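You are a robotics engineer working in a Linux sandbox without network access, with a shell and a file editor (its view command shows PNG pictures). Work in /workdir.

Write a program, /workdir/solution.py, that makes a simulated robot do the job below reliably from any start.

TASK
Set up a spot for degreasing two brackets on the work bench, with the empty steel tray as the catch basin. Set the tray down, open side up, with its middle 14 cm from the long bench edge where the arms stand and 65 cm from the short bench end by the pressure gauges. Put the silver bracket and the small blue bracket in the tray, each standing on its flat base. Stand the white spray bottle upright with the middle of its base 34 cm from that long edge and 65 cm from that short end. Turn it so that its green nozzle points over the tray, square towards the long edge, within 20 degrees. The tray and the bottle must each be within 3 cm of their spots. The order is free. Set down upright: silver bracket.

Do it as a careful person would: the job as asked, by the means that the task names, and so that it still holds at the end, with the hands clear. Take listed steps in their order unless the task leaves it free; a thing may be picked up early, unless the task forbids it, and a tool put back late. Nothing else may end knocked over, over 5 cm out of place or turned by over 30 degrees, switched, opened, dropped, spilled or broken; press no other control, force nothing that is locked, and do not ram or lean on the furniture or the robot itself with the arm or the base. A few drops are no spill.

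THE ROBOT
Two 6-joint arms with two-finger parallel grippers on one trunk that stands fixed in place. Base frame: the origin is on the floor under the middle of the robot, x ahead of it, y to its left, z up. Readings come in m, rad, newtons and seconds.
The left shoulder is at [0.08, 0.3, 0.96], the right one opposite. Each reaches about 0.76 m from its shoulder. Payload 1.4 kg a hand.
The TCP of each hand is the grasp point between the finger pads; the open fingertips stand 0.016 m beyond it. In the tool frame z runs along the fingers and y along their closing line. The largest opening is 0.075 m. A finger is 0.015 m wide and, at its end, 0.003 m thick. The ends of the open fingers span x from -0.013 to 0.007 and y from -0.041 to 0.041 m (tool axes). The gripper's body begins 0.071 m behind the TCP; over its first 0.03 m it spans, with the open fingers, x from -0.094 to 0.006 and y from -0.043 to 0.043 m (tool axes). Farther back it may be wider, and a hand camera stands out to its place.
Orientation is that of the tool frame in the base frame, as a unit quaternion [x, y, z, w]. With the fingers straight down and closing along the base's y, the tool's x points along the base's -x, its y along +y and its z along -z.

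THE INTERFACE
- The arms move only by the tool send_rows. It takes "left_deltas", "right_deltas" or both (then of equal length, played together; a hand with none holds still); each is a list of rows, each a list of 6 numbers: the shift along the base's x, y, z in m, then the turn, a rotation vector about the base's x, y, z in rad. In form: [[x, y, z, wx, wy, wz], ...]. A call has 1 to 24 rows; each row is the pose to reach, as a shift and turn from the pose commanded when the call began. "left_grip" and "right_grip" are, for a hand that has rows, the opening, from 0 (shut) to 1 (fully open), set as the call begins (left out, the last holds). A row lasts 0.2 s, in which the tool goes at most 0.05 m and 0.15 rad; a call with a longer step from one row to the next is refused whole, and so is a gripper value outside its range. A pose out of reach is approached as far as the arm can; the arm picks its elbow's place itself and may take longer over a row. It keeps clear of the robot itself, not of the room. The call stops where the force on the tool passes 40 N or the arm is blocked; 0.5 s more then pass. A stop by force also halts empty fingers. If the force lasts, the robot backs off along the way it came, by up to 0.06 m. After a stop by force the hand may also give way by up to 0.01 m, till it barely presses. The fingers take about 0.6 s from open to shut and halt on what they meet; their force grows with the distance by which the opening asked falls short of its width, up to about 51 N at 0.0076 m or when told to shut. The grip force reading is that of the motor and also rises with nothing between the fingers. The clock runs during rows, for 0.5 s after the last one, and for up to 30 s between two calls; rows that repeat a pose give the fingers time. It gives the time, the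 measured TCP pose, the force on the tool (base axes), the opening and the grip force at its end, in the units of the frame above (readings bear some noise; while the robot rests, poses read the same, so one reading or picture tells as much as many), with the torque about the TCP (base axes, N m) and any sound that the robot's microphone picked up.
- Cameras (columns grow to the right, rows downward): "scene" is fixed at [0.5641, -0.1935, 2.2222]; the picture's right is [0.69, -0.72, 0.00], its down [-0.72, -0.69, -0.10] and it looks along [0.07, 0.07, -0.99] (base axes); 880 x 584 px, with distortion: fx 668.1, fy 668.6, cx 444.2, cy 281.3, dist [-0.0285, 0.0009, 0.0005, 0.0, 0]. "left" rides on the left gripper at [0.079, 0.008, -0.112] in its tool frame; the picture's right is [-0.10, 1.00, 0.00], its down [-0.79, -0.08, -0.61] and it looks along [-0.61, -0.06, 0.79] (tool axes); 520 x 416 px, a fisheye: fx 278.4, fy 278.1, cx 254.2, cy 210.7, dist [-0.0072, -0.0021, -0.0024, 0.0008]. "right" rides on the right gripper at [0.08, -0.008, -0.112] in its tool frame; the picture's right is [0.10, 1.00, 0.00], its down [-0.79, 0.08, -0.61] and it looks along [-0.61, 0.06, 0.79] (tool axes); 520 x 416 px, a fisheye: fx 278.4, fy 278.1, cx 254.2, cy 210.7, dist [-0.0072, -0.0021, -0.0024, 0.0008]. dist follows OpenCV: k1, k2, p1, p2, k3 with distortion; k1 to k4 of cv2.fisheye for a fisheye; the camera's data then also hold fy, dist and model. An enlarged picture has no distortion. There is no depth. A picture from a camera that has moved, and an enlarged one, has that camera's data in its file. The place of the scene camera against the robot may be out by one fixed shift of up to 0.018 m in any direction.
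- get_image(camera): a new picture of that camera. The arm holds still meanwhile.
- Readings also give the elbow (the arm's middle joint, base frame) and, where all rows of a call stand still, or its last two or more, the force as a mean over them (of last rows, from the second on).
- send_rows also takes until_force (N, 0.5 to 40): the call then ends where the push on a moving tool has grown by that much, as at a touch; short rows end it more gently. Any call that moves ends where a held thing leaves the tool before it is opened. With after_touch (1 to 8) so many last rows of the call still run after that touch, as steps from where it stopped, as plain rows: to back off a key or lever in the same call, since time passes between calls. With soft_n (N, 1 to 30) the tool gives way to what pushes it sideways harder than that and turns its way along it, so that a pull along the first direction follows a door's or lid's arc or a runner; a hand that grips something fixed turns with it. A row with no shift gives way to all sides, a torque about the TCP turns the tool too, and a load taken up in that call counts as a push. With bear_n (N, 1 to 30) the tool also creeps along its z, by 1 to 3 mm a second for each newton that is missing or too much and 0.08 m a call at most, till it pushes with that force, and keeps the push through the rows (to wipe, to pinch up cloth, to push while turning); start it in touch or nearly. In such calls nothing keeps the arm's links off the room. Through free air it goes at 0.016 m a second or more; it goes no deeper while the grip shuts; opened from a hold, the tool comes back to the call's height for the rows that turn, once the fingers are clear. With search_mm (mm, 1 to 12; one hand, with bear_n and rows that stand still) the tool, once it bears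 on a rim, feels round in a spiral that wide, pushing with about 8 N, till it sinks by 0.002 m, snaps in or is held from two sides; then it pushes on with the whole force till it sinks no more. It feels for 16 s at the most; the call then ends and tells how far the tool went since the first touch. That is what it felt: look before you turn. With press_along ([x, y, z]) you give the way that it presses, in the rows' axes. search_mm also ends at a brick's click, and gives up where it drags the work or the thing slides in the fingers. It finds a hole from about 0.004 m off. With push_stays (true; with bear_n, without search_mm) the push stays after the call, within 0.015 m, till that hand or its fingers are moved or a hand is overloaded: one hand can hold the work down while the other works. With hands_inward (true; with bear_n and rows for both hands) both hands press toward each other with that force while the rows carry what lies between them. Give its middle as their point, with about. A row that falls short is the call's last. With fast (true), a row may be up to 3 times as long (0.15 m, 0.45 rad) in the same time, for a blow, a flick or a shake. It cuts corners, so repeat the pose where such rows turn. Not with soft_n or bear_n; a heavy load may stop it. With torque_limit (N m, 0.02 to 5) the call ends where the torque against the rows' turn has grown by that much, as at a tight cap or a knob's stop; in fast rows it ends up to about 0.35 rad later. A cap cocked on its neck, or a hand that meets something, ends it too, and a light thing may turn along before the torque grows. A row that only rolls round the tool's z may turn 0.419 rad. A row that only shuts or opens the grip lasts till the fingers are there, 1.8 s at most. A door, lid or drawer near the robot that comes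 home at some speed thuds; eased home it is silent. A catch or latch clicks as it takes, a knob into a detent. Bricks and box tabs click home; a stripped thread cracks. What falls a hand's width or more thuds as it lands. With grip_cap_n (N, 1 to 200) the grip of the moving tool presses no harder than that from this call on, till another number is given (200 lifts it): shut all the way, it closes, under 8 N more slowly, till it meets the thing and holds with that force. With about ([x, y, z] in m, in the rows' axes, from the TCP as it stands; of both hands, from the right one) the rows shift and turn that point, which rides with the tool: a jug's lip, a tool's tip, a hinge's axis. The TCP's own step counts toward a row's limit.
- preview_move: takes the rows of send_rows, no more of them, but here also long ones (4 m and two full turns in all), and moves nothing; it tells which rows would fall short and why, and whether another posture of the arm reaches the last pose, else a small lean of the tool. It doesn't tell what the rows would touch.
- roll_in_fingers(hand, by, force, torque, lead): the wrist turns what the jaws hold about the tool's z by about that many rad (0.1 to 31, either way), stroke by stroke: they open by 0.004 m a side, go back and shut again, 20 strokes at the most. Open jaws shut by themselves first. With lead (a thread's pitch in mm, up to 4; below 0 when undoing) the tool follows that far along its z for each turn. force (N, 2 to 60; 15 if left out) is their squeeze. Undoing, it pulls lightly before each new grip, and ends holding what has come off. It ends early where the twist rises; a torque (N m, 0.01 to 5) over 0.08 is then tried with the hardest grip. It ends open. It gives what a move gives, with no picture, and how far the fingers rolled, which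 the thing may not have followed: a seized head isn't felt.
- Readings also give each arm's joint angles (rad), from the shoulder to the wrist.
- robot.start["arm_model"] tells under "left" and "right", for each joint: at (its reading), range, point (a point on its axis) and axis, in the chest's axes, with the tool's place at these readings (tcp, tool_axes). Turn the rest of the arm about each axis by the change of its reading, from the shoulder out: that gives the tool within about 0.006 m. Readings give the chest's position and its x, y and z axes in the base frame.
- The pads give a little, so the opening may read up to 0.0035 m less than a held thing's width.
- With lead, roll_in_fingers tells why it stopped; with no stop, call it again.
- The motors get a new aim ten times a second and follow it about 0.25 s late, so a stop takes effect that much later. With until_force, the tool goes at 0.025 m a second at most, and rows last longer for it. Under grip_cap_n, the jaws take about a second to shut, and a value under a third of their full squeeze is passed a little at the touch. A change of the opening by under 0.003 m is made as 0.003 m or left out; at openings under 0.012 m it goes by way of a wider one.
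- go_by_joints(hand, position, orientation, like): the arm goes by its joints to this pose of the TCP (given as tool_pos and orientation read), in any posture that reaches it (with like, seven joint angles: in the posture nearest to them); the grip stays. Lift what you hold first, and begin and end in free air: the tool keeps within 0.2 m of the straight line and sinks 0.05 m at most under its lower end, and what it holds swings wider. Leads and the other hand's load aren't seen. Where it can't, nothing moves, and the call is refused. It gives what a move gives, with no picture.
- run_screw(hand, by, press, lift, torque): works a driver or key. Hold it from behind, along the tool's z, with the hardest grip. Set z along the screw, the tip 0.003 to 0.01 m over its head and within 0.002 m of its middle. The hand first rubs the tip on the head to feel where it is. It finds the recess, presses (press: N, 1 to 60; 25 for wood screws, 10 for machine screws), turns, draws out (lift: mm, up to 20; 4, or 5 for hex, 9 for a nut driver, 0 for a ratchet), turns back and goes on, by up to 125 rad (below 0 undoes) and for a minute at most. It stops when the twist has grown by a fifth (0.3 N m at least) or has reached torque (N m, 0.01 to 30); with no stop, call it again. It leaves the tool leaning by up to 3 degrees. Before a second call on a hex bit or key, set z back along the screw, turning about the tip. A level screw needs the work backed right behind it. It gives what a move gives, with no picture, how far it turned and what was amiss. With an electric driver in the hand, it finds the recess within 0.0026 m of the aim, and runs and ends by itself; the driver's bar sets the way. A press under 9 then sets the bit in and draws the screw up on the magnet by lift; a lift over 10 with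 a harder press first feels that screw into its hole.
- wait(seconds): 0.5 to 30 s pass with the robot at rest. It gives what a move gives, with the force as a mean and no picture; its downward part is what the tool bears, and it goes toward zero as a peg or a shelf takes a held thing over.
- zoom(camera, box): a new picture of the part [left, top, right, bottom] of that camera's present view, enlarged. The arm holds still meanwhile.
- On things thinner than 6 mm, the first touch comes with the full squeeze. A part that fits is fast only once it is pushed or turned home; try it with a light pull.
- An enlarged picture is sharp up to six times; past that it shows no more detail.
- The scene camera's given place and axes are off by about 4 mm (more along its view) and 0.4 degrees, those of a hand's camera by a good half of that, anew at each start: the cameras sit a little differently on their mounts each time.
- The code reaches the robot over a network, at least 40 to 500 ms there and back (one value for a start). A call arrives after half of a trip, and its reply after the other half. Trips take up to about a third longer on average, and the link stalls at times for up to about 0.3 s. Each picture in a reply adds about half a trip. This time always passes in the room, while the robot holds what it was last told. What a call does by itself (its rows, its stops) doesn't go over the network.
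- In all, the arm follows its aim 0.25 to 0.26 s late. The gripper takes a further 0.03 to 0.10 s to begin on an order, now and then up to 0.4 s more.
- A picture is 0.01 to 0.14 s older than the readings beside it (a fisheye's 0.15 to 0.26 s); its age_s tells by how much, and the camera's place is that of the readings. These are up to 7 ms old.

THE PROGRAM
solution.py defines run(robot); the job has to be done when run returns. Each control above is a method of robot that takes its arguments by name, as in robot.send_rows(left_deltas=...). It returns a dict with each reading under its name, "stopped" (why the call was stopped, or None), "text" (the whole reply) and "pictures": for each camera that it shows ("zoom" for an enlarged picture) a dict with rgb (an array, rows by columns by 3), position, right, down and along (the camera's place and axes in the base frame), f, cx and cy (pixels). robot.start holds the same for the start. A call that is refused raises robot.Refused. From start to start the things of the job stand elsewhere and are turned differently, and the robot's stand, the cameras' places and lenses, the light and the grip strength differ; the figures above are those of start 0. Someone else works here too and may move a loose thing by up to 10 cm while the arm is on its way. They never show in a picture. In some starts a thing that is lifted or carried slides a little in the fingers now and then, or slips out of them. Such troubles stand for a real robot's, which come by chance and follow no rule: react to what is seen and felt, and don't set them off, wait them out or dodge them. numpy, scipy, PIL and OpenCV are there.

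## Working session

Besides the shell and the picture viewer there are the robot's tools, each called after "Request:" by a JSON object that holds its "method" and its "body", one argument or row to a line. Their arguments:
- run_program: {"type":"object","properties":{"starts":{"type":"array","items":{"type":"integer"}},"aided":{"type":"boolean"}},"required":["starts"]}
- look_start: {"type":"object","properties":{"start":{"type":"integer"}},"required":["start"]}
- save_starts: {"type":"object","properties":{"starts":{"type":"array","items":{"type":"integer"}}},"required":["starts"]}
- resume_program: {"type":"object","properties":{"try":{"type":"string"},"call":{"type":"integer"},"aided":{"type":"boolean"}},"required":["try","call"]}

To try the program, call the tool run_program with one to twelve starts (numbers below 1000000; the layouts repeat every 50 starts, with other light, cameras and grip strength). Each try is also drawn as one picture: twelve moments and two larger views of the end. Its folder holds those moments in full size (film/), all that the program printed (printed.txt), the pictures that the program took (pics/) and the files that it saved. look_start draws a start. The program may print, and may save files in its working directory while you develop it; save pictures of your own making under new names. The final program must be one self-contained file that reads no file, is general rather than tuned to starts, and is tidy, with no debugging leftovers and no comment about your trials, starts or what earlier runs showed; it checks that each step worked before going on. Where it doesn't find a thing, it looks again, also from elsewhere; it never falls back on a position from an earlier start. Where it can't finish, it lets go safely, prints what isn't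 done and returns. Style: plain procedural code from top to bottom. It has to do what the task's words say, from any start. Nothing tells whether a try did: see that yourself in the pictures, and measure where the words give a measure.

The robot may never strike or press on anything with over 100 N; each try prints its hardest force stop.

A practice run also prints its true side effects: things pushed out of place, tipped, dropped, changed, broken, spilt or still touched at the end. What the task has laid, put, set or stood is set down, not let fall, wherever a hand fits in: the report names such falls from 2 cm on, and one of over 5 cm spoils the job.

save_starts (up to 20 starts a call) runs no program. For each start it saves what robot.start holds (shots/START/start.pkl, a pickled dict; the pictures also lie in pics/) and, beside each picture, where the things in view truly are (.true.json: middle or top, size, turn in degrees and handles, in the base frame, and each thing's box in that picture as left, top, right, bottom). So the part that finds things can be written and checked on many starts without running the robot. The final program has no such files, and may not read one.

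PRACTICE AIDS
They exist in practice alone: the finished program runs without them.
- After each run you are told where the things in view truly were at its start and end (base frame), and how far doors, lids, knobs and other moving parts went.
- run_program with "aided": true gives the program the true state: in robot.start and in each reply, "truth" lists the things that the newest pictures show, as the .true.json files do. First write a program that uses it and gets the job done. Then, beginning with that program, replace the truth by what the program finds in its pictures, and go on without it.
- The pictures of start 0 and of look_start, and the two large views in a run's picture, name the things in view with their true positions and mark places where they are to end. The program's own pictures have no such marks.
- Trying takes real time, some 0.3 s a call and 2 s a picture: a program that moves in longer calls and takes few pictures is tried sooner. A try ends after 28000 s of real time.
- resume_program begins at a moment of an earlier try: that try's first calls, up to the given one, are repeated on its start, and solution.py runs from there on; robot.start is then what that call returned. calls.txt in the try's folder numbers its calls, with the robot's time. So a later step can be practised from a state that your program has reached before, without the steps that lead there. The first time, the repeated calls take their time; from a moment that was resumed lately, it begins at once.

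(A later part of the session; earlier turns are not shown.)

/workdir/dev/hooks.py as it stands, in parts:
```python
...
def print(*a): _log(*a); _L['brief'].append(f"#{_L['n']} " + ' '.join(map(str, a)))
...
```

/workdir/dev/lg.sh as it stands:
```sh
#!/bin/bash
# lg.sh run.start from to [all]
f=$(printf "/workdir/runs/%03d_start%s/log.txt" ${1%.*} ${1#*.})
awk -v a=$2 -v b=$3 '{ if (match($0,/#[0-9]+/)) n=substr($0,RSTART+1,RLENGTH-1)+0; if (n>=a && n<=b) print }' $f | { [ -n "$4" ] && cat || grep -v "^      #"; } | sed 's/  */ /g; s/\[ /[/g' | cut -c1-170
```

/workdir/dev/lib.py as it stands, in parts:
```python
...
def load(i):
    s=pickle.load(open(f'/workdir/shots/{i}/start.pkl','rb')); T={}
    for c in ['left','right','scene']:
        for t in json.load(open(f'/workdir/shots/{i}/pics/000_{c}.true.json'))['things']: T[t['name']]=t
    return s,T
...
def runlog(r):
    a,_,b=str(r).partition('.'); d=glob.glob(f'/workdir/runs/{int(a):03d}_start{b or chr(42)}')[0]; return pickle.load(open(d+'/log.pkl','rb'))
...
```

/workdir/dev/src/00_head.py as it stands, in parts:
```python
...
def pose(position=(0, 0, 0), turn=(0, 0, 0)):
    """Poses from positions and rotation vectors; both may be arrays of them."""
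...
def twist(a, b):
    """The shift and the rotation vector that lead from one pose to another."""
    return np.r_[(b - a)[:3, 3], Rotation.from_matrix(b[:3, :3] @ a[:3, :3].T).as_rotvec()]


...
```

```bash
cd /workdir/dev; for s in 33 12 13 14 15 16 17 18; do echo "== $s"; cat ../runs/017_start$s/printed.txt | cut -c1-900; grep AIM ../runs/017_start$s/log.txt | sed 's/  */ /g'; done
```

```text
== 33
#13 LOOKOUT right | #20 spot [1. 6.] | #20 spray  r FIN c0 p100 h0 | #51 blue b r rel c14 p57 h16 | #100 steel  l FIN c8 p54 h16 | #139 blue b r FIN c1 p24 h42 | #176 silver l FIN c5 p57 h42 | #217 ASKEW {'silver bracket'} | #229 silver r FIN c2 p35 h16 | #262 The job is done. | #262 OK T2 B8 1deg  
 AIM spra [1 0 0] -> [-3 2 0]
 AIM stee [ 6 -7 10] -> [ 0 -1 10]
 AIM blue [ 0 -5 -5] -> [ 2 -4 -5]
 AIM silv [ 2 -10 5] -> [ 2 -9 2]
 AIM silv [ 2 -8 -1] -> [ 2 -7 -1]
== 12
#8 spot [-0.  8.] | #8 spray  r FIN c0 p100 h0 | #41 steel  l FIN c4 p50 h42 | #84 silver l FIN c4 p52 h42 | #138 blue b l rel c8 p-12 h16 | #180 blue b r FIN c2 p24 h42 | #225 The job is done. | #225 OK T6 B8 2deg  
 AIM spra [ 4 -3 2] -> [-2 3 2]
 AIM stee [ 5 -13 12] -> [-3 -2 12]
 AIM silv [ -4 -14 11] -> [ -4 -14 11]
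 AIM blue [ 5 -6 -4] -> [ 5 -5 -4]
== 13
#8 spot [-1.  7.] | #8 spray  r FIN c0 p100 h0 | #42 steel  l FIN c6 p54 h16 | #78 blue b r FIN c1 p45 h42 | #125 silver l FIN c6 p57 h42 | #168 ASKEW {'silver bracket'} | #180 silver r FIN c3 p35 h42 | #219 The job is done. | #219 OK T5 B8 2deg  
 AIM spra [ 5 -4 2] -> [0 6 2]
 AIM stee [ 5 -3 6] -> [-1 3 6]
 AIM blue [ 5 -5 -1] -> [ 5 -3 -1]
 AIM silv [ 4 -17 2] -> [ 4 -17 2]
 AIM silv [ 4 -4 0] -> [ 4 -4 0]
== 14
#8 spot [4. 4.] | #8 spray  r FIN c0 p100 h0 | #41 steel  l FIN c9 p54 h42 | #48 The steel tray wasn't set down as planned: the hand camera doesn't show it where it was. | #54 silver r rel c12 p57 h16 | #106 steel  l FIN c19 p57 h75 | #149 silver r FIN c1 p24 h42 | #186 blue b l rel c6 p35 h16 | #230 blue b r FIN c1 p35 h42 | #269 The job is done. | #269 OK T7 B6 3deg  
 AIM spra [-5 -2 -1] -> [ 1 7 -1]
 AIM stee [ 3 3 12] -> [ 7 6 12]
 AIM silv [ 0 -1 -4] -> [ 1 -2 -3]
 AIM blue [ 2 -5 -5] -> [ 2 -5 -5]
== 15
#11 spot [-4.  6.] | #11 spray  r FIN c0 p100 h0 | #49 spray  r FIN c0 p100 h0 | #79 steel  l FIN c3 p50 h16 | #84 The steel tray wasn't set down as planned: the hand camera doesn't show it where it was. | #90 steel  l FIN c3 p44 h16 | #125 blue b l FIN c1 p45 h42 | #172 silver l FIN c1 p35 h42 | #220 The job is done. | #220 OK T5 B4 0deg  
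 AIM spra [ 7 -20 -8] -> [-6 4 -9]
 AIM spra [-6 -3 -6] -> [-5 1 -6]
 AIM stee [2 3 5] -> [ 0 -2 5]
 AIM blue [ 9 -5 7] -> [ 6 -5 5]
 AIM silv [ 2 -1 0] -> [ 2 -1 0]
== 16
#8 spot [-2.  6.] | #8 spray  r FIN c0 p100 h0 | #39 steel  l FIN c2 p44 h16 | #77 silver r FIN c1 p45 h42 | #122 blue b l FIN c2 p45 h42 | #170 The job is done. | #170 OK T9 B3 2deg  
 AIM spra [ 1 -8 3] -> [-3 2 3]
 AIM stee [ 1 -11 14] -> [ 2 -3 14]
 AIM silv [ 4 -5 1] -> [ 4 -4 1]
 AIM blue [ -5 -17 8] -> [ -5 -17 8]
== 17
#8 spot [-2.  6.] | #8 spray  r FIN c2 p106 h0 | #39 blue b r rel c15 p57 h16 | #90 steel  l rel c10 p50 h16 | #127 steel  r FIN c2 p35 h16 | #159 blue b r FIN c1 p35 h42 | #196 silver l rel c7 p45 h16 | #242 silver r FIN c2 p45 h42 | #280 The job is done. | #280 OK T5 B5 3deg  
 AIM spra [ 3 -1 3] -> [-1 4 3]
 AIM stee [ 0 -7 1] -> [-1 -1 1]
 AIM blue [ 3 -2 -2] -> [ 3 -1 -2]
 AIM silv [ 3 -4 1] -> [ 3 -4 1]
== 18
#8 spot [-1.  7.] | #8 spray  r FIN c0 p100 h0 | #36 The spray bottle wasn't set down as planned: stopped in row 3 (right hand): the arm was blocked; the commanded pose is now the measured one. | #41 spray  r FIN c0 p94 h0 | #62 The spray bottle wasn't set down as planned: stopped in row 6 (right hand): the arm was blocked; the commanded pose is now the measured one. | #67 spray  r FIN c0 p106 h0 | #88 The spray bottle wasn't set down as planned: stopped in row 3 (right hand): the arm was blocked; the commanded pose is now the measured one. | #93 spray  r FIN c1 p88 h0 | #122 silver r rel c11 p57 h16 | #178 steel  l FIN c9 p54 h42 | #216 silver r FIN c1 p24 h42 | #247 ASKEW {'silver bracket'} | #252 silver r FIN c1 p24 h16 | #261 ASKEW {'silver bracket'} | #261 The silver bracket wasn't set down as planned: the hand camera doesn't show it where it was. | #271 silver r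 FIN c1 p24 h42 | #3
 AIM spra [-1 -2 4] -> [-4 3 4]
 AIM stee [-3 0 6] -> [-3 4 6]
 AIM silv [ 1 -2 -3] -> [ 1 -1 -3]
 AIM silv [ 0 -3 -3] -> [ 2 1 -2]
 AIM silv [ 2 1 -2] -> [ 3 2 -2]
 AIM silv [ 1 -1 -1] -> [ 1 0 -1]
 AIM blue [ 4 -7 0] -> [ 5 -6 1]
```

```bash
cd /workdir/dev; ./lg.sh 17.18 8 48 all
```

```text
 fit3 #8 zoom silver q0.73 at [0.463 0.249 0.9 ] d[-2 -1 0] tilt[0. -0.] err [7 -10 0] -1deg 0.9s
spot [-1. 7.]
spray r FIN c0 p100 h0
PLAN g0.0 to [0.674 -0.304] 180 0.0s
 pick_up #8
 #9 t14.8 r n9 d[212. 89. -5.] -> [458. -327. 1100.] F[0.5, -1.0, 2.5] w0.0749 
 #10 t17.2 r n9 d[-0. 182. -22.] -> [460. -145. 1077.] F[-0.8, 0.5, 3.5] w0.0749 
 fit4 #11 hand spray q0.76 at [0.547 -0.037 0.935] d[4 12 35] tilt[-7.2 1.8] err [8 3 35] 0deg 3.3s
 calibrate #11
 misread [0.6 -2.2 -1. -1.4 1. -2.3] bench [0.319 -0.942]
 #12 t22.0 r n3 d[-6. 10. 16.] -> [456. -135. 1084.] F[3.6, 0.2, -0.3] w0.0749 
 #13 t23.4 r n4 d[-8. 9. 23.] -> [448. -126. 1108.] F[2.9, -0.3, -1.1] w0.0749 
 #14 t24.7 r n3 d[21. 26. 9.] -> [464. -101. 1121.] F[-3.4, -2.5, -3.5] w0.0749 
 fit5 #15 hand spray q0.80 at [0.536 -0.041 0.901] d[0 -1 -2] tilt[-0.7 0.5] err [-3 -1 1] -1deg 0.3s
 calibrate #15
 misread [0.6 -2.2 -1. -1.4 0.9 -2.6] bench [0.319 -0.941]
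 #16 t26.3 r n2 d[9. 4. -6.] -> [472. -98. 1116.] F[-7.2, -3.3, -0.5] w0.0749 
 #17 t27.7 r n4 d[25. 30. 8.] -> [498. -68. 1124.] F[-4.5, -1.9, -0.7] w0.0749 
 fit6 #18 hand spray q0.79 at [0.532 -0.04 0.899] d[-2 0 -2] tilt[-0.2 0.1] err [-7 0 -1] -2deg 0.3s
 calibrate #18
 misread [0.5 -2.2 -0.9 -1.4 0.7 -2.8] bench [0.318 -0.941]
 #19 t29.2 r n2 d[1. 3. -1.] -> [500. -64. 1123.] F[-2.8, -1.3, -0.5] w0.0749 
 #20 t30.7 r n4 d[22. 25. 8.] -> [522. -39. 1132.] F[-6.5, -3.4, -1.9] w0.0749 
 #21 t32.5 r n4 d[0. 0. 0.] -> [522. -37. 1132.] F[-3.2, -2.0, -0.9] w0.0327 
 TRUE #21 spray bottle [0.539, -0.042, 1.035] yaw50.0 tilt1 foot0.9 moved [2. 0. 0.] 0.0
 carry #21
 #22 t34.2 r n5 d[-6. -5. 45.] -> [522. -40. 1134.] F[-1.3, -0.1, -2.0] w0.0327 
 TRUE #22 spray bottle [0.539, -0.042, 1.035] yaw50.0 tilt0 foot0.9 moved [0. 0. 0.] 0.0
 #23 t35.6 r n4 d[24. -47. 2.] -> [545. -79. 1136.] F[3.0, 2.3, -1.4] w0.0327 
 TRUE #23 spray bottle [0.561, -0.08, 1.035] yaw43.0 tilt2 foot0.9 moved [22. -38. 0.] -7.0
 #24 t37.1 r n4 d[24. -47. 2.] -> [568. -125. 1136.] F[-1.8, 1.8, -4.6] w0.0327 
 TRUE #24 spray bottle [0.584, -0.124, 1.036] yaw34.0 tilt2 foot0.899 moved [23. -44. 1.] -9.0
 #25 t38.5 r n4 d[24. -47. 3.] -> [591. -173. 1136.] F[-10.9, 0.1, -4.7] w0.0327 
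 TRUE #25 spray bottle [0.607, -0.172, 1.035] yaw24.0 tilt2 foot0.9 moved [23. -48. -1.] -10.0
 #26 t39.8 r n3 d[18. -35. 2.] -> [611. -209. 1137.] F[-10.0, 0.5, -5.4] w0.0327 
 TRUE #26 spray bottle [0.628, -0.208, 1.036] yaw17.0 tilt2 foot0.9 moved [21. -36. 1.] -7.0
 #27 t41.0 r n3 d[18. -35. 2.] -> [630. -244. 1138.] F[-8.4, 0.8, -5.6] w0.0327 
 TRUE #27 spray bottle [0.647, -0.243, 1.035] yaw10.0 tilt2 foot0.9 moved [19. -35. -1.] -7.0
 #28 t42.8 r n3 d[18. -35. 2.] -> [651. -279. 1137.] F[-0.3, 1.4, -0.6] w0.0327 stopped in row 3 (right hand): the arm was blocked; the commanded pose is now the measured
 TRUE #28 spray bottle [0.668, -0.279, 1.036] yaw3.0 tilt2 foot0.899 moved [21. -36. 1.] -7.0
 #29 t44.8 r n7 d[-45. 67. 46.] -> [618. -220. 1138.] F[6.3, -0.2, -4.2] w0.0327 
 TRUE #29 spray bottle [0.637, -0.227, 1.035] yaw14.0 tilt0 foot0.9 moved [-31. 52. -1.] 11.0
 #30 t47.0 r n5 d[-35. 68. -4.] -> [584. -152. 1134.] F[-0.7, -0.4, 0.3] w0.0327 stopped in row 5 (right hand): the arm was blocked; the commanded pose is now the measure
 TRUE #30 spray bottle [0.602, -0.157, 1.035] yaw27.0 tilt0 foot0.9 moved [-35. 70. 0.] 13.0
 set_down #30
 #31 t49.7 r n8 d[-24. 29. 46.] -> [574. -129. 1135.] F[-0.1, -0.5, 0.2] w0.0327 stopped in row 8 (right hand): the arm was blocked; the commanded pose is now the measure
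 TRUE #31 spray bottle [0.593, -0.135, 1.035] yaw29.0 tilt1 foot0.9 moved [-9. 22. 0.] 2.0
 #32 t50.8 r n2 d[0. -0. 0.] -> [574. -128. 1135.] F[-0.4, -0.5, -1.1] w0.0327 
 let_go #32
 #33 t52.6 r n4 d[0. 0. 0.] -> [574. -128. 1135.] F[0.0, -0.9, -0.4] w0.0749 
 TRUE #33 spray bottle [0.595, -0.136, 1.035] yaw29.0 tilt0 foot0.9 moved [2. -1. 0.] 0.0
 #34 t54.3 r n5 d[-61. -34. -16.] -> [516. -158. 1117.] F[6.1, 1.7, 0.0] w0.0749 
 #35 t55.7 r n4 d[-49. -28. -11.] -> [467. -186. 1106.] F[6.6, 1.2, -0.8] w0.0749 
 #36 t59.2 r n14 d[-217. -223. 10.] -> [249. -411. 1118.] F[0.7, 0.6, 0.9] w0.0749 
 placed err [65 -159 0] -29deg
The spray bottle wasn't set down as planned: stopped in row 3 (right hand): the arm was blocked; the commanded pose is now the measured one.
 survey #36
 fit7 #38 zoom spray q0.70 at [0.588 -0.133 0.9 ] d[-1 2 0] tilt[-0. 0.] err [-9 2 0] -1deg 0.5s
 fit8 #39 zoom steel q0.78 at [0.644 0.219 0.9 ] d[0 0 0] tilt[-0. 0.] err [-5 1 0] -0deg 0.6s
 fit9 #40 zoom blue b q0.88 at [0.526 0.075 0.9 ] d[0 0 0] tilt[-0. -0.] err [-7 1 0] -1deg 0.7s
 fit10 #41 zoom silver q0.73 at [0.451 0.26 0.9 ] d[0 0 0] tilt[0. -0.] err [-5 1 0] -1deg 0.6s
spray r FIN c0 p94 h0
PLAN g0.0 to [0.663 -0.293] 180 0.0s
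 pick_up #41
 #42 t68.1 r n13 d[224. 220. 1.] -> [471. -195. 1125.] F[-0.4, 0.0, 4.0] w0.0749 
 fit11 #43 hand spray q0.76 at [0.591 -0.137 0.901] d[2 -4 1] tilt[-0.4 0.4] err [-7 -3 1] -0deg 0.4s
 calibrate #43
 misread [0.5 -2.2 -1. -1.5 0.7 -3. ] bench [0.319 -0.943]
 #44 t69.8 r n2 d[5. 4. -4.] -> [475. -190. 1113.] F[-4.5, -1.0, -1.2] w0.0749 
 #45 t71.0 r n3 d[32. 16. 11.] -> [506. -175. 1126.] F[-4.4, -2.0, -1.5] w0.0749 
 fit12 #46 hand spray q0.77 at [0.591 -0.137 0.899] d[1 0 -1] tilt[-0.3 0.2] err [-7 -2 -1] -1deg 0.3s
 calibrate #46
 misread [0.5 -2.1 -1. -1.6 0.7 -3.1] bench [0.319 -0.943]
 #47 t72.6 r n2 d[6. 3. -2.] -> [512. -171. 1127.] F[-2.1, -1.0, -0.1] w0.0749 
 #48 t73.9 r n3 d[35. 18. 2.] -> [546. -153. 1131.] F[-5.3, -2.5, -0.5] w0.0749 
```

```bash
cd /workdir/dev; cat > t_blk.py <<'E'
from lib import *
L=runlog('17.18')
for n in (27,28,30,31):
    k,kw,r=L['calls'][n-1]; print(n,r['text'][:700].replace('\n',' | ')); print()
E
python t_blk.py; ./lg.sh 17.18 49 125 all | grep -E "^ #|carry|set_down" | cut -c1-130
```

```text
27 time_s: 41.0 | left_tool_pos: [0.2467, 0.4151, 1.0997] | left_orientation: [-0.25, 0.891, 0.103, 0.365] | left_contact_force: [1.0, -0.9, 1.1] | left_ft_torque: [0.0, 0.06, -0.02] | left_gripper_width: 0.0749 | left_gripper_force: 0.0 | left_joint angles: [-0.553, -0.628, 0.0, 1.906, 1.086, 1.569, -0.005] | left_elbow: [-0.0551, 0.229, 1.1741] | right_tool_pos: [0.6303, -0.2437, 1.138] | right_orientation: [-0.065, 0.604, 0.046, 0.793] | right_contact_force: [-8.4, 0.8, -5.6] | right_ft_torque: [0.13, 0.02, 0.01] | right_gripper_width: 0.0327 | right_gripper_force: 49.6 | right_joint angles: [0.075, 0.293, 0.0, 1.904, -0.892, 1.484, -0.024] | right_elbow: [0.1558, -0.2931, 1.2132] | right joints allow a turn about the tool's

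28 time_s: 42.8 | left_tool_pos: [0.2467, 0.415, 1.0997] | left_orientation: [-0.25, 0.891, 0.104, 0.364] | left_contact_force: [-0.5, 0.3, -0.2] | left_ft_torque: [0.01, -0.04, 0.0] | left_gripper_width: 0.0749 | left_gripper_force: 0.0 | left_joint angles: [-0.552, -0.628, 0.0, 1.906, 1.086, 1.569, -0.005] | left_elbow: [-0.0551, 0.229, 1.1741] | right_tool_pos: [0.6506, -0.2787, 1.1368] | right_orientation: [-0.027, 0.611, 0.004, 0.791] | right_contact_force: [-0.3, 1.4, -0.6] | right_ft_torque: [-0.01, 0.15, -0.02] | right_gripper_width: 0.0327 | right_gripper_force: 50.0 | right_joint angles: [0.035, 0.353, 0.0, 1.819, -0.857, 1.557, -0.035] | right_elbow: [0.1711, -0.2961, 1.208] | right joints allow a turn about the tool

30 time_s: 47.0 | left_tool_pos: [0.2467, 0.415, 1.0997] | left_orientation: [-0.25, 0.891, 0.104, 0.364] | left_contact_force: [-0.8, -0.7, -0.8] | left_ft_torque: [-0.03, -0.02, -0.01] | left_gripper_width: 0.0749 | left_gripper_force: 0.1 | left_joint angles: [-0.552, -0.628, 0.0, 1.906, 1.086, 1.569, -0.005] | left_elbow: [-0.0551, 0.229, 1.1741] | right_tool_pos: [0.5841, -0.1522, 1.1344] | right_orientation: [-0.176, 0.584, 0.155, 0.777] | right_contact_force: [-0.7, -0.4, 0.3] | right_ft_torque: [0.0, -0.01, 0.01] | right_gripper_width: 0.0327 | right_gripper_force: 49.5 | right_joint angles: [0.188, 0.213, 0.0, 2.023, -0.935, 1.281, -0.016] | right_elbow: [0.134, -0.2859, 1.218] | right joints allow a turn about the too

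31 time_s: 49.7 | left_tool_pos: [0.2467, 0.415, 1.0997] | left_orientation: [-0.25, 0.891, 0.104, 0.364] | left_contact_force: [-0.7, -1.0, 0.3] | left_ft_torque: [-0.01, -0.01, -0.02] | left_gripper_width: 0.0749 | left_gripper_force: 0.1 | left_joint angles: [-0.552, -0.628, 0.0, 1.906, 1.086, 1.569, -0.005] | left_elbow: [-0.0551, 0.229, 1.1741] | right_tool_pos: [0.5739, -0.1286, 1.1347] | right_orientation: [-0.186, 0.578, 0.162, 0.778] | right_contact_force: [-0.1, -0.5, 0.2] | right_ft_torque: [0.05, -0.02, 0.02] | right_gripper_width: 0.0327 | right_gripper_force: 50.2 | right_joint angles: [0.244, 0.202, 0.0, 2.04, -0.948, 1.309, -0.033] | right_elbow: [0.131, -0.2821, 1.219] | right joints allow a turn about the tool

 #50 t75.5 r n2 d[4. 3. -3.] -> [550. -150. 1125.] F[-4.0, -1.0, -1.3] w0.0749 
 #51 t76.9 r n4 d[30. 17. 7.] -> [580. -134. 1134.] F[-4.4, -1.8, -1.3] w0.0749 
 #52 t77.9 r n2 d[1. 0. -2.] -> [581. -134. 1134.] F[-2.2, -1.8, 0.0] w0.0749 
 #53 t79.0 r n2 d[-0. 0. -2.] -> [582. -134. 1130.] F[-0.1, 0.5, 1.1] w0.0749 
 #54 t80.8 r n4 d[0. 0. 0.] -> [582. -132. 1129.] F[-2.6, -1.6, 0.9] w0.0327 
 carry #54
 #55 t83.2 r n6 d[-7. -3. 57.] -> [581. -132. 1130.] F[-0.8, -1.1, -0.1] w0.0327 stopped in row 6 (right hand): the arm was blocke
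 #56 t85.1 r n4 d[-5. -3. 51.] -> [581. -132. 1130.] F[-0.7, -0.9, -0.5] w0.0327 stopped in row 4 (right hand): the arm was blocke
 set_down #56
 #57 t87.4 r n5 d[-3. -1. 47.] -> [581. -132. 1130.] F[0.0, 0.7, -0.4] w0.0327 stopped in row 5 (right hand): the arm was blocked;
 #58 t88.4 r n2 d[-0. -0. 0.] -> [581. -132. 1130.] F[-0.7, 0.4, -0.2] w0.0327 
 #59 t90.2 r n4 d[0. 0. 0.] -> [581. -132. 1129.] F[-0.6, 0.7, -0.3] w0.0749 
 #60 t91.9 r n5 d[-62. -35. -7.] -> [522. -166. 1120.] F[5.6, 1.6, 0.5] w0.0749 
 #61 t93.3 r n4 d[-49. -27. -3.] -> [472. -193. 1117.] F[6.8, 0.8, 0.5] w0.0749 
 #62 t96.8 r n14 d[-218. -221. -2.] -> [255. -416. 1117.] F[1.7, 2.1, -4.9] w0.0749 
 #68 t105.8 r n15 d[225. 225. -24.] -> [478. -192. 1099.] F[-1.1, 1.3, 2.4] w0.0749 
 #70 t107.7 r n2 d[-4. 1. -3.] -> [476. -192. 1093.] F[3.4, -0.3, -1.3] w0.0749 
 #71 t108.9 r n3 d[27. 16. 14.] -> [497. -176. 1109.] F[-4.1, -1.7, 0.5] w0.0749 
 #73 t110.7 r n2 d[11. 2. -2.] -> [508. -173. 1106.] F[-6.2, -1.6, 1.1] w0.0749 
 #74 t111.9 r n3 d[32. 18. 13.] -> [540. -156. 1121.] F[-4.5, -1.6, 0.6] w0.0749 
 #76 t113.5 r n2 d[5. 4. -3.] -> [546. -152. 1116.] F[-3.5, -2.0, 0.7] w0.0749 
 #77 t114.9 r n4 d[29. 16. 14.] -> [574. -136. 1131.] F[-5.4, -2.6, 0.1] w0.0749 
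 #78 t116.8 r n4 d[0. 0. 0.] -> [574. -135. 1131.] F[-2.5, -1.1, 0.0] w0.0327 
 carry #78
 #79 t118.6 r n6 d[-10. -6. 50.] -> [574. -137. 1134.] F[-3.3, 0.3, -2.0] w0.0327 
 #80 t119.8 r n3 d[14. -31. 1.] -> [585. -162. 1134.] F[-1.5, -0.2, -4.3] w0.0327 
 #81 t121.8 r n3 d[14. -31. 1.] -> [600. -191. 1133.] F[0.3, 0.0, 0.7] w0.0327 stopped in row 3 (right hand): the arm was blocked;
 #82 t123.7 r n6 d[-33. 51. 44.] -> [581. -146. 1135.] F[10.4, -0.3, -3.3] w0.0327 
 set_down #82
 #83 t125.1 r n4 d[-8. 12. -0.] -> [572. -132. 1135.] F[6.2, 0.2, -2.7] w0.0327 
 #84 t126.8 r n5 d[14. -5. -42.] -> [573. -134. 1132.] F[0.9, 0.6, 1.0] w0.0327 
 #85 t128.6 r n4 d[0. 0. 0.] -> [573. -134. 1132.] F[-0.2, -1.0, -0.6] w0.0745 
 #86 t130.5 r n5 d[-60. -31. -24.] -> [515. -163. 1110.] F[6.8, 1.8, -1.8] w0.0745 
 #87 t131.9 r n4 d[-47. -24. -19.] -> [470. -187. 1091.] F[4.9, 1.9, -0.8] w0.0745 
 #88 t135.6 r n15 d[-217. -226. 24.] -> [251. -414. 1115.] F[1.5, 1.8, -3.3] w0.0745 
 #94 t144.0 r n13 d[217. 220. 18.] -> [466. -196. 1140.] F[0.0, -0.5, 3.8] w0.0745 
 #96 t145.9 r n3 d[14. 6. -7.] -> [479. -190. 1126.] F[-4.5, -1.4, -2.2] w0.0745 
 #97 t147.1 r n3 d[33. 16. 8.] -> [510. -174. 1136.] F[-7.0, -2.9, -2.5] w0.0745 
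 #99 t148.8 r n2 d[6. 3. -4.] -> [517. -171. 1131.] F[-6.2, -2.2, -1.0] w0.0745 
 #100 t150.1 r n3 d[35. 18. 0.] -> [552. -154. 1136.] F[-5.1, -2.3, -2.0] w0.0745 
 #102 t151.8 r n2 d[2. 3. -6.] -> [555. -151. 1129.] F[-3.7, -2.8, 0.5] w0.0745 
 #103 t153.2 r n4 d[30. 16. 1.] -> [585. -135. 1132.] F[-4.7, -2.0, -2.2] w0.0745 
 #104 t155.1 r n4 d[0. 0. 0.] -> [585. -134. 1132.] F[-2.9, -2.2, 0.6] w0.0327 
 carry #104
 #105 t156.9 r n6 d[-2. -3. 54.] -> [585. -135. 1134.] F[-3.7, -1.3, -5.3] w0.0327 
 #106 t158.2 r n3 d[14. -32. 1.] -> [596. -159. 1135.] F[-6.3, 0.1, -7.5] w0.0327 
 #107 t159.4 r n3 d[14. -32. 1.] -> [610. -191. 1135.] F[-5.3, 0.8, -6.1] w0.0327 
 #108 t160.7 r n3 d[14. -32. 1.] -> [625. -222. 1136.] F[-6.9, 0.7, -5.9] w0.0327 
 #109 t161.9 r n3 d[14. -31. 1.] -> [640. -252. 1136.] F[-7.2, 1.1, -7.4] w0.0327 
 #110 t163.2 r n3 d[14. -31. 1.] -> [655. -284. 1136.] F[-5.6, 1.9, -7.1] w0.0327 
 set_down #111
 #112 t165.1 r n3 d[7. -17. 1.] -> [663. -300. 1137.] F[-7.2, 1.7, -5.7] w0.0327 
 #113 t167.0 r n6 d[1. 8. -49.] -> [664. -299. 1135.] F[-2.8, -0.1, -1.9] w0.0327 
 #114 t168.6 r n4 d[0. 0. 0.] -> [664. -299. 1135.] F[-3.0, 0.4, -1.6] w0.0749 
 #115 t170.3 r n5 d[-71. 1. 0.] -> [595. -299. 1133.] F[5.8, -0.2, 1.1] w0.0749 
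 #116 t171.7 r n4 d[-56. 1. 2.] -> [538. -299. 1135.] F[5.7, 0.3, 0.3] w0.0749 
 #117 t174.4 r n10 d[-283. -117. -21.] -> [255. -416. 1118.] F[0.2, -0.1, -1.6] w0.0749 
 #123 t186.9 r n11 d[242. 280. -11.] -> [492. -139. 1109.] F[-2.6, -0.9, -0.6] w0.068 
 #124 t189.9 r n12 d[-115. 363. -103.] -> [379. 223. 1007.] F[-0.8, -4.0, 0.2] w0.068 
```

```bash
cd /workdir/dev; cat > t_blk.py <<'E'
from lib import *
import os
rows=[]
for d in sorted(glob.glob('/workdir/runs/01[2-7]_start*')):
    if not os.path.exists(d+'/log.pkl'): continue
    L=pickle.load(open(d+'/log.pkl','rb')); cmd={}
    st=int(d.split('start')[1])
    for n,(k,kw,r) in enumerate(L['calls'],1):
        if k!='send_rows': continue
        h='left' if 'left_deltas' in kw else 'right'; D=np.array(kw[h+'_deltas'])
        meas=pose(r[h+'_tool_pos'],Rotation.from_quat(r[h+'_orientation']).as_rotvec())
        if h not in cmd:
            s0=pickle.load(open(f'/workdir/shots/{st}/start.pkl','rb'))
            cmd[h]=pose(s0[h+'_tool_pos'],Rotation.from_quat(s0[h+'_orientation']).as_rotvec())
        def go(c,x):
            o=pose((0,0,0),x[3:])@c; o[:3,3]=c[:3,3]+x[:3]; return o
        c=go(cmd[h],D[-1]); e=twist(meas,c)
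        rows.append((os.path.basename(d),n,np.linalg.norm(e[:3]),np.linalg.norm(e[3:]),bool(r['stopped']),len(D),(r['stopped'] or '')[:60],e))
        cmd[h]=meas if r['stopped'] else c
for r in rows:
    if r[4]: print(r[0],r[1],f'{r[2]*1000:.0f} {r[3]:.3f}',r[5],r[6],(r[7][:3]*1000).round())
ok=sorted([r for r in rows if not r[4]],key=lambda r:-r[2])
print(); 
for r in ok[:12]: print(r[0],r[1],f'{r[2]*1000:.0f} {r[3]:.3f}',r[5],(r[7][:3]*1000).round())
ok=sorted([r for r in rows if not r[4]],key=lambda r:-r[3])
print(); 
for r in ok[:6]: print(r[0],r[1],f'{r[2]*1000:.0f} {r[3]:.3f}',r[5])
E
python t_blk.py
```

```text
014_start2 49 8 0.020 5 stopped in row 5 (left hand): the held thing left the tool;  [ 0. -2. -7.]
014_start7 97 5 0.013 5 stopped in row 5 (left hand): the held thing left the tool;  [-1. -3.  4.]
016_start20 104 7 0.012 4 stopped in row 4 (right hand): the held thing left the tool; [ 0. -3.  7.]
016_start25 107 13 0.032 5 stopped in row 5 (left hand): the held thing left the tool;  [ 2. -6. 11.]
017_start18 28 52 0.155 3 stopped in row 3 (right hand): the arm was blocked; the comm [-5. -9. 51.]
017_start18 30 48 0.136 5 stopped in row 5 (right hand): the arm was blocked; the comm [-14.   8.  45.]
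017_start18 31 48 0.136 8 stopped in row 8 (right hand): the arm was blocked; the comm [-13.   5.  46.]
017_start18 55 51 0.150 6 stopped in row 6 (right hand): the arm was blocked; the comm [-5. -3. 51.]
017_start18 56 51 0.150 4 stopped in row 4 (right hand): the arm was blocked; the comm [-5. -3. 51.]
017_start18 57 48 0.147 5 stopped in row 5 (right hand): the arm was blocked; the comm [-3. -1. 48.]
017_start18 81 48 0.150 3 stopped in row 3 (right hand): the arm was blocked; the comm [ -5. -10.  47.]

014_start8 138 71 0.229 2 [-39.  13. -58.]
014_start8 137 70 0.225 2 [-41.  11. -56.]
014_start6 137 69 0.186 2 [-16.  23. -63.]
014_start8 136 69 0.217 2 [-42.   7. -54.]
014_start8 135 64 0.186 3 [-38.   0. -51.]
014_start6 136 64 0.170 2 [-15.  21. -58.]
017_start17 29 61 0.156 4 [-12.  -9.  59.]
017_start15 36 61 0.168 4 [-4. -8. 60.]
017_start17 27 60 0.156 3 [-10. -10.  59.]
014_start10 27 60 0.159 3 [-11. -10.  58.]
017_start15 33 60 0.160 4 [-3. -9. 59.]
014_start10 26 59 0.155 4 [-11.  -9.  58.]

014_start8 138 71 0.229 2
014_start8 137 70 0.225 2
014_start8 136 69 0.217 2
014_start6 137 69 0.186 2
014_start8 135 64 0.186 3
014_start6 136 64 0.170 2
```

```bash
cd /workdir/dev; cat >> t_blk.py <<'E'
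print()
for r in rows:
    if r[0]=='017_start18' and r[2]>0.03: print(r[1],f'{r[2]*1000:.0f} {r[3]:.3f}',r[5],r[4],(r[7]*1000).round())
print()
for d in sorted(set(r[0] for r in rows)):
    rr=[r for r in rows if r[0]==d]
    print(d,'max up',max(r[7][2] for r in rr).round(3),'max down',min(r[7][2] for r in rr).round(3),[r[1] for r in rr if r[7][2]<-.035])
E
python t_blk.py | tail -52
```

```text
24 44 0.142 4 False [  -2.  -11.   43.   19. -135.  -38.]
25 46 0.145 4 False [  -1.   -9.   45.   14. -139.  -36.]
26 47 0.146 3 False [  -3.   -8.   46.    4. -142.  -33.]
27 48 0.142 3 False [  -3.   -9.   47.    2. -139.  -29.]
28 52 0.155 3 True [  -5.   -9.   51.   -4. -150.  -39.]
29 47 0.133 7 False [ -12.    8.   45.   30. -126.   31.]
30 48 0.136 5 True [ -14.    8.   45.   38. -124.   39.]
31 48 0.136 8 True [ -13.    5.   46.   41. -127.   25.]
55 51 0.150 6 True [  -5.   -3.   51.   43. -144.   -9.]
56 51 0.150 4 True [  -5.   -3.   51.   43. -144.   -9.]
57 48 0.147 5 True [  -3.   -1.   48.   35. -143.   -3.]
79 44 0.135 6 False [  -8.   -2.   43.   40. -129.   -4.]
80 45 0.141 3 False [  -4.   -8.   44.   26. -134.  -34.]
81 48 0.150 3 True [  -5.  -10.   47.   12. -145.  -39.]
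82 45 0.127 6 False [ -15.    7.   42.   37. -117.   33.]
83 44 0.126 4 False [ -14.    5.   42.   44. -114.   30.]
105 46 0.133 6 False [  -1.    1.   46.   31. -129.    1.]
106 47 0.138 3 False [   2.   -6.   46.   23. -135.  -17.]
107 47 0.141 3 False [   2.   -6.   47.   18. -138.  -24.]
108 48 0.141 3 False [   1.   -6.   47.    9. -138.  -26.]
109 49 0.141 3 False [   1.   -7.   48.    0. -140.  -22.]
110 49 0.138 3 False [  -0.   -7.   49.   -2. -136.  -25.]
112 50 0.144 3 False [  -1.   -8.   49.   -5. -141.  -27.]

014_start1 max up 0.049 max down -0.018 []
014_start10 max up 0.058 max down -0.009 []
014_start2 max up 0.052 max down -0.011 []
014_start4 max up 0.053 max down -0.019 []
014_start6 max up 0.048 max down -0.063 [131, 132, 133, 134, 135, 136, 137]
014_start7 max up 0.056 max down -0.013 []
014_start8 max up 0.053 max down -0.058 [133, 134, 135, 136, 137, 138]
014_start9 max up 0.05 max down -0.027 []
015_start18 max up 0.0 max down -0.002 []
015_start25 max up 0.006 max down -0.003 []
015_start30 max up -0.0 max down -0.002 []
015_start31 max up 0.0 max down -0.003 []
015_start33 max up 0.002 max down -0.0 []
015_start36 max up 0.001 max down -0.001 []
016_start11 max up 0.053 max down -0.014 []
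016_start20 max up 0.049 max down -0.014 []
016_start25 max up 0.05 max down -0.023 []
016_start30 max up 0.054 max down -0.011 []
016_start33 max up 0.055 max down -0.054 [171, 172]
016_start8 max up 0.056 max down -0.024 []
017_start12 max up 0.055 max down -0.025 []
017_start13 max up 0.055 max down -0.012 []
017_start14 max up 0.058 max down -0.014 []
017_start15 max up 0.06 max down -0.014 []
017_start16 max up 0.05 max down -0.018 []
017_start17 max up 0.059 max down -0.012 []
017_start18 max up 0.051 max down -0.015 []
017_start33 max up 0.056 max down -0.01 []
```

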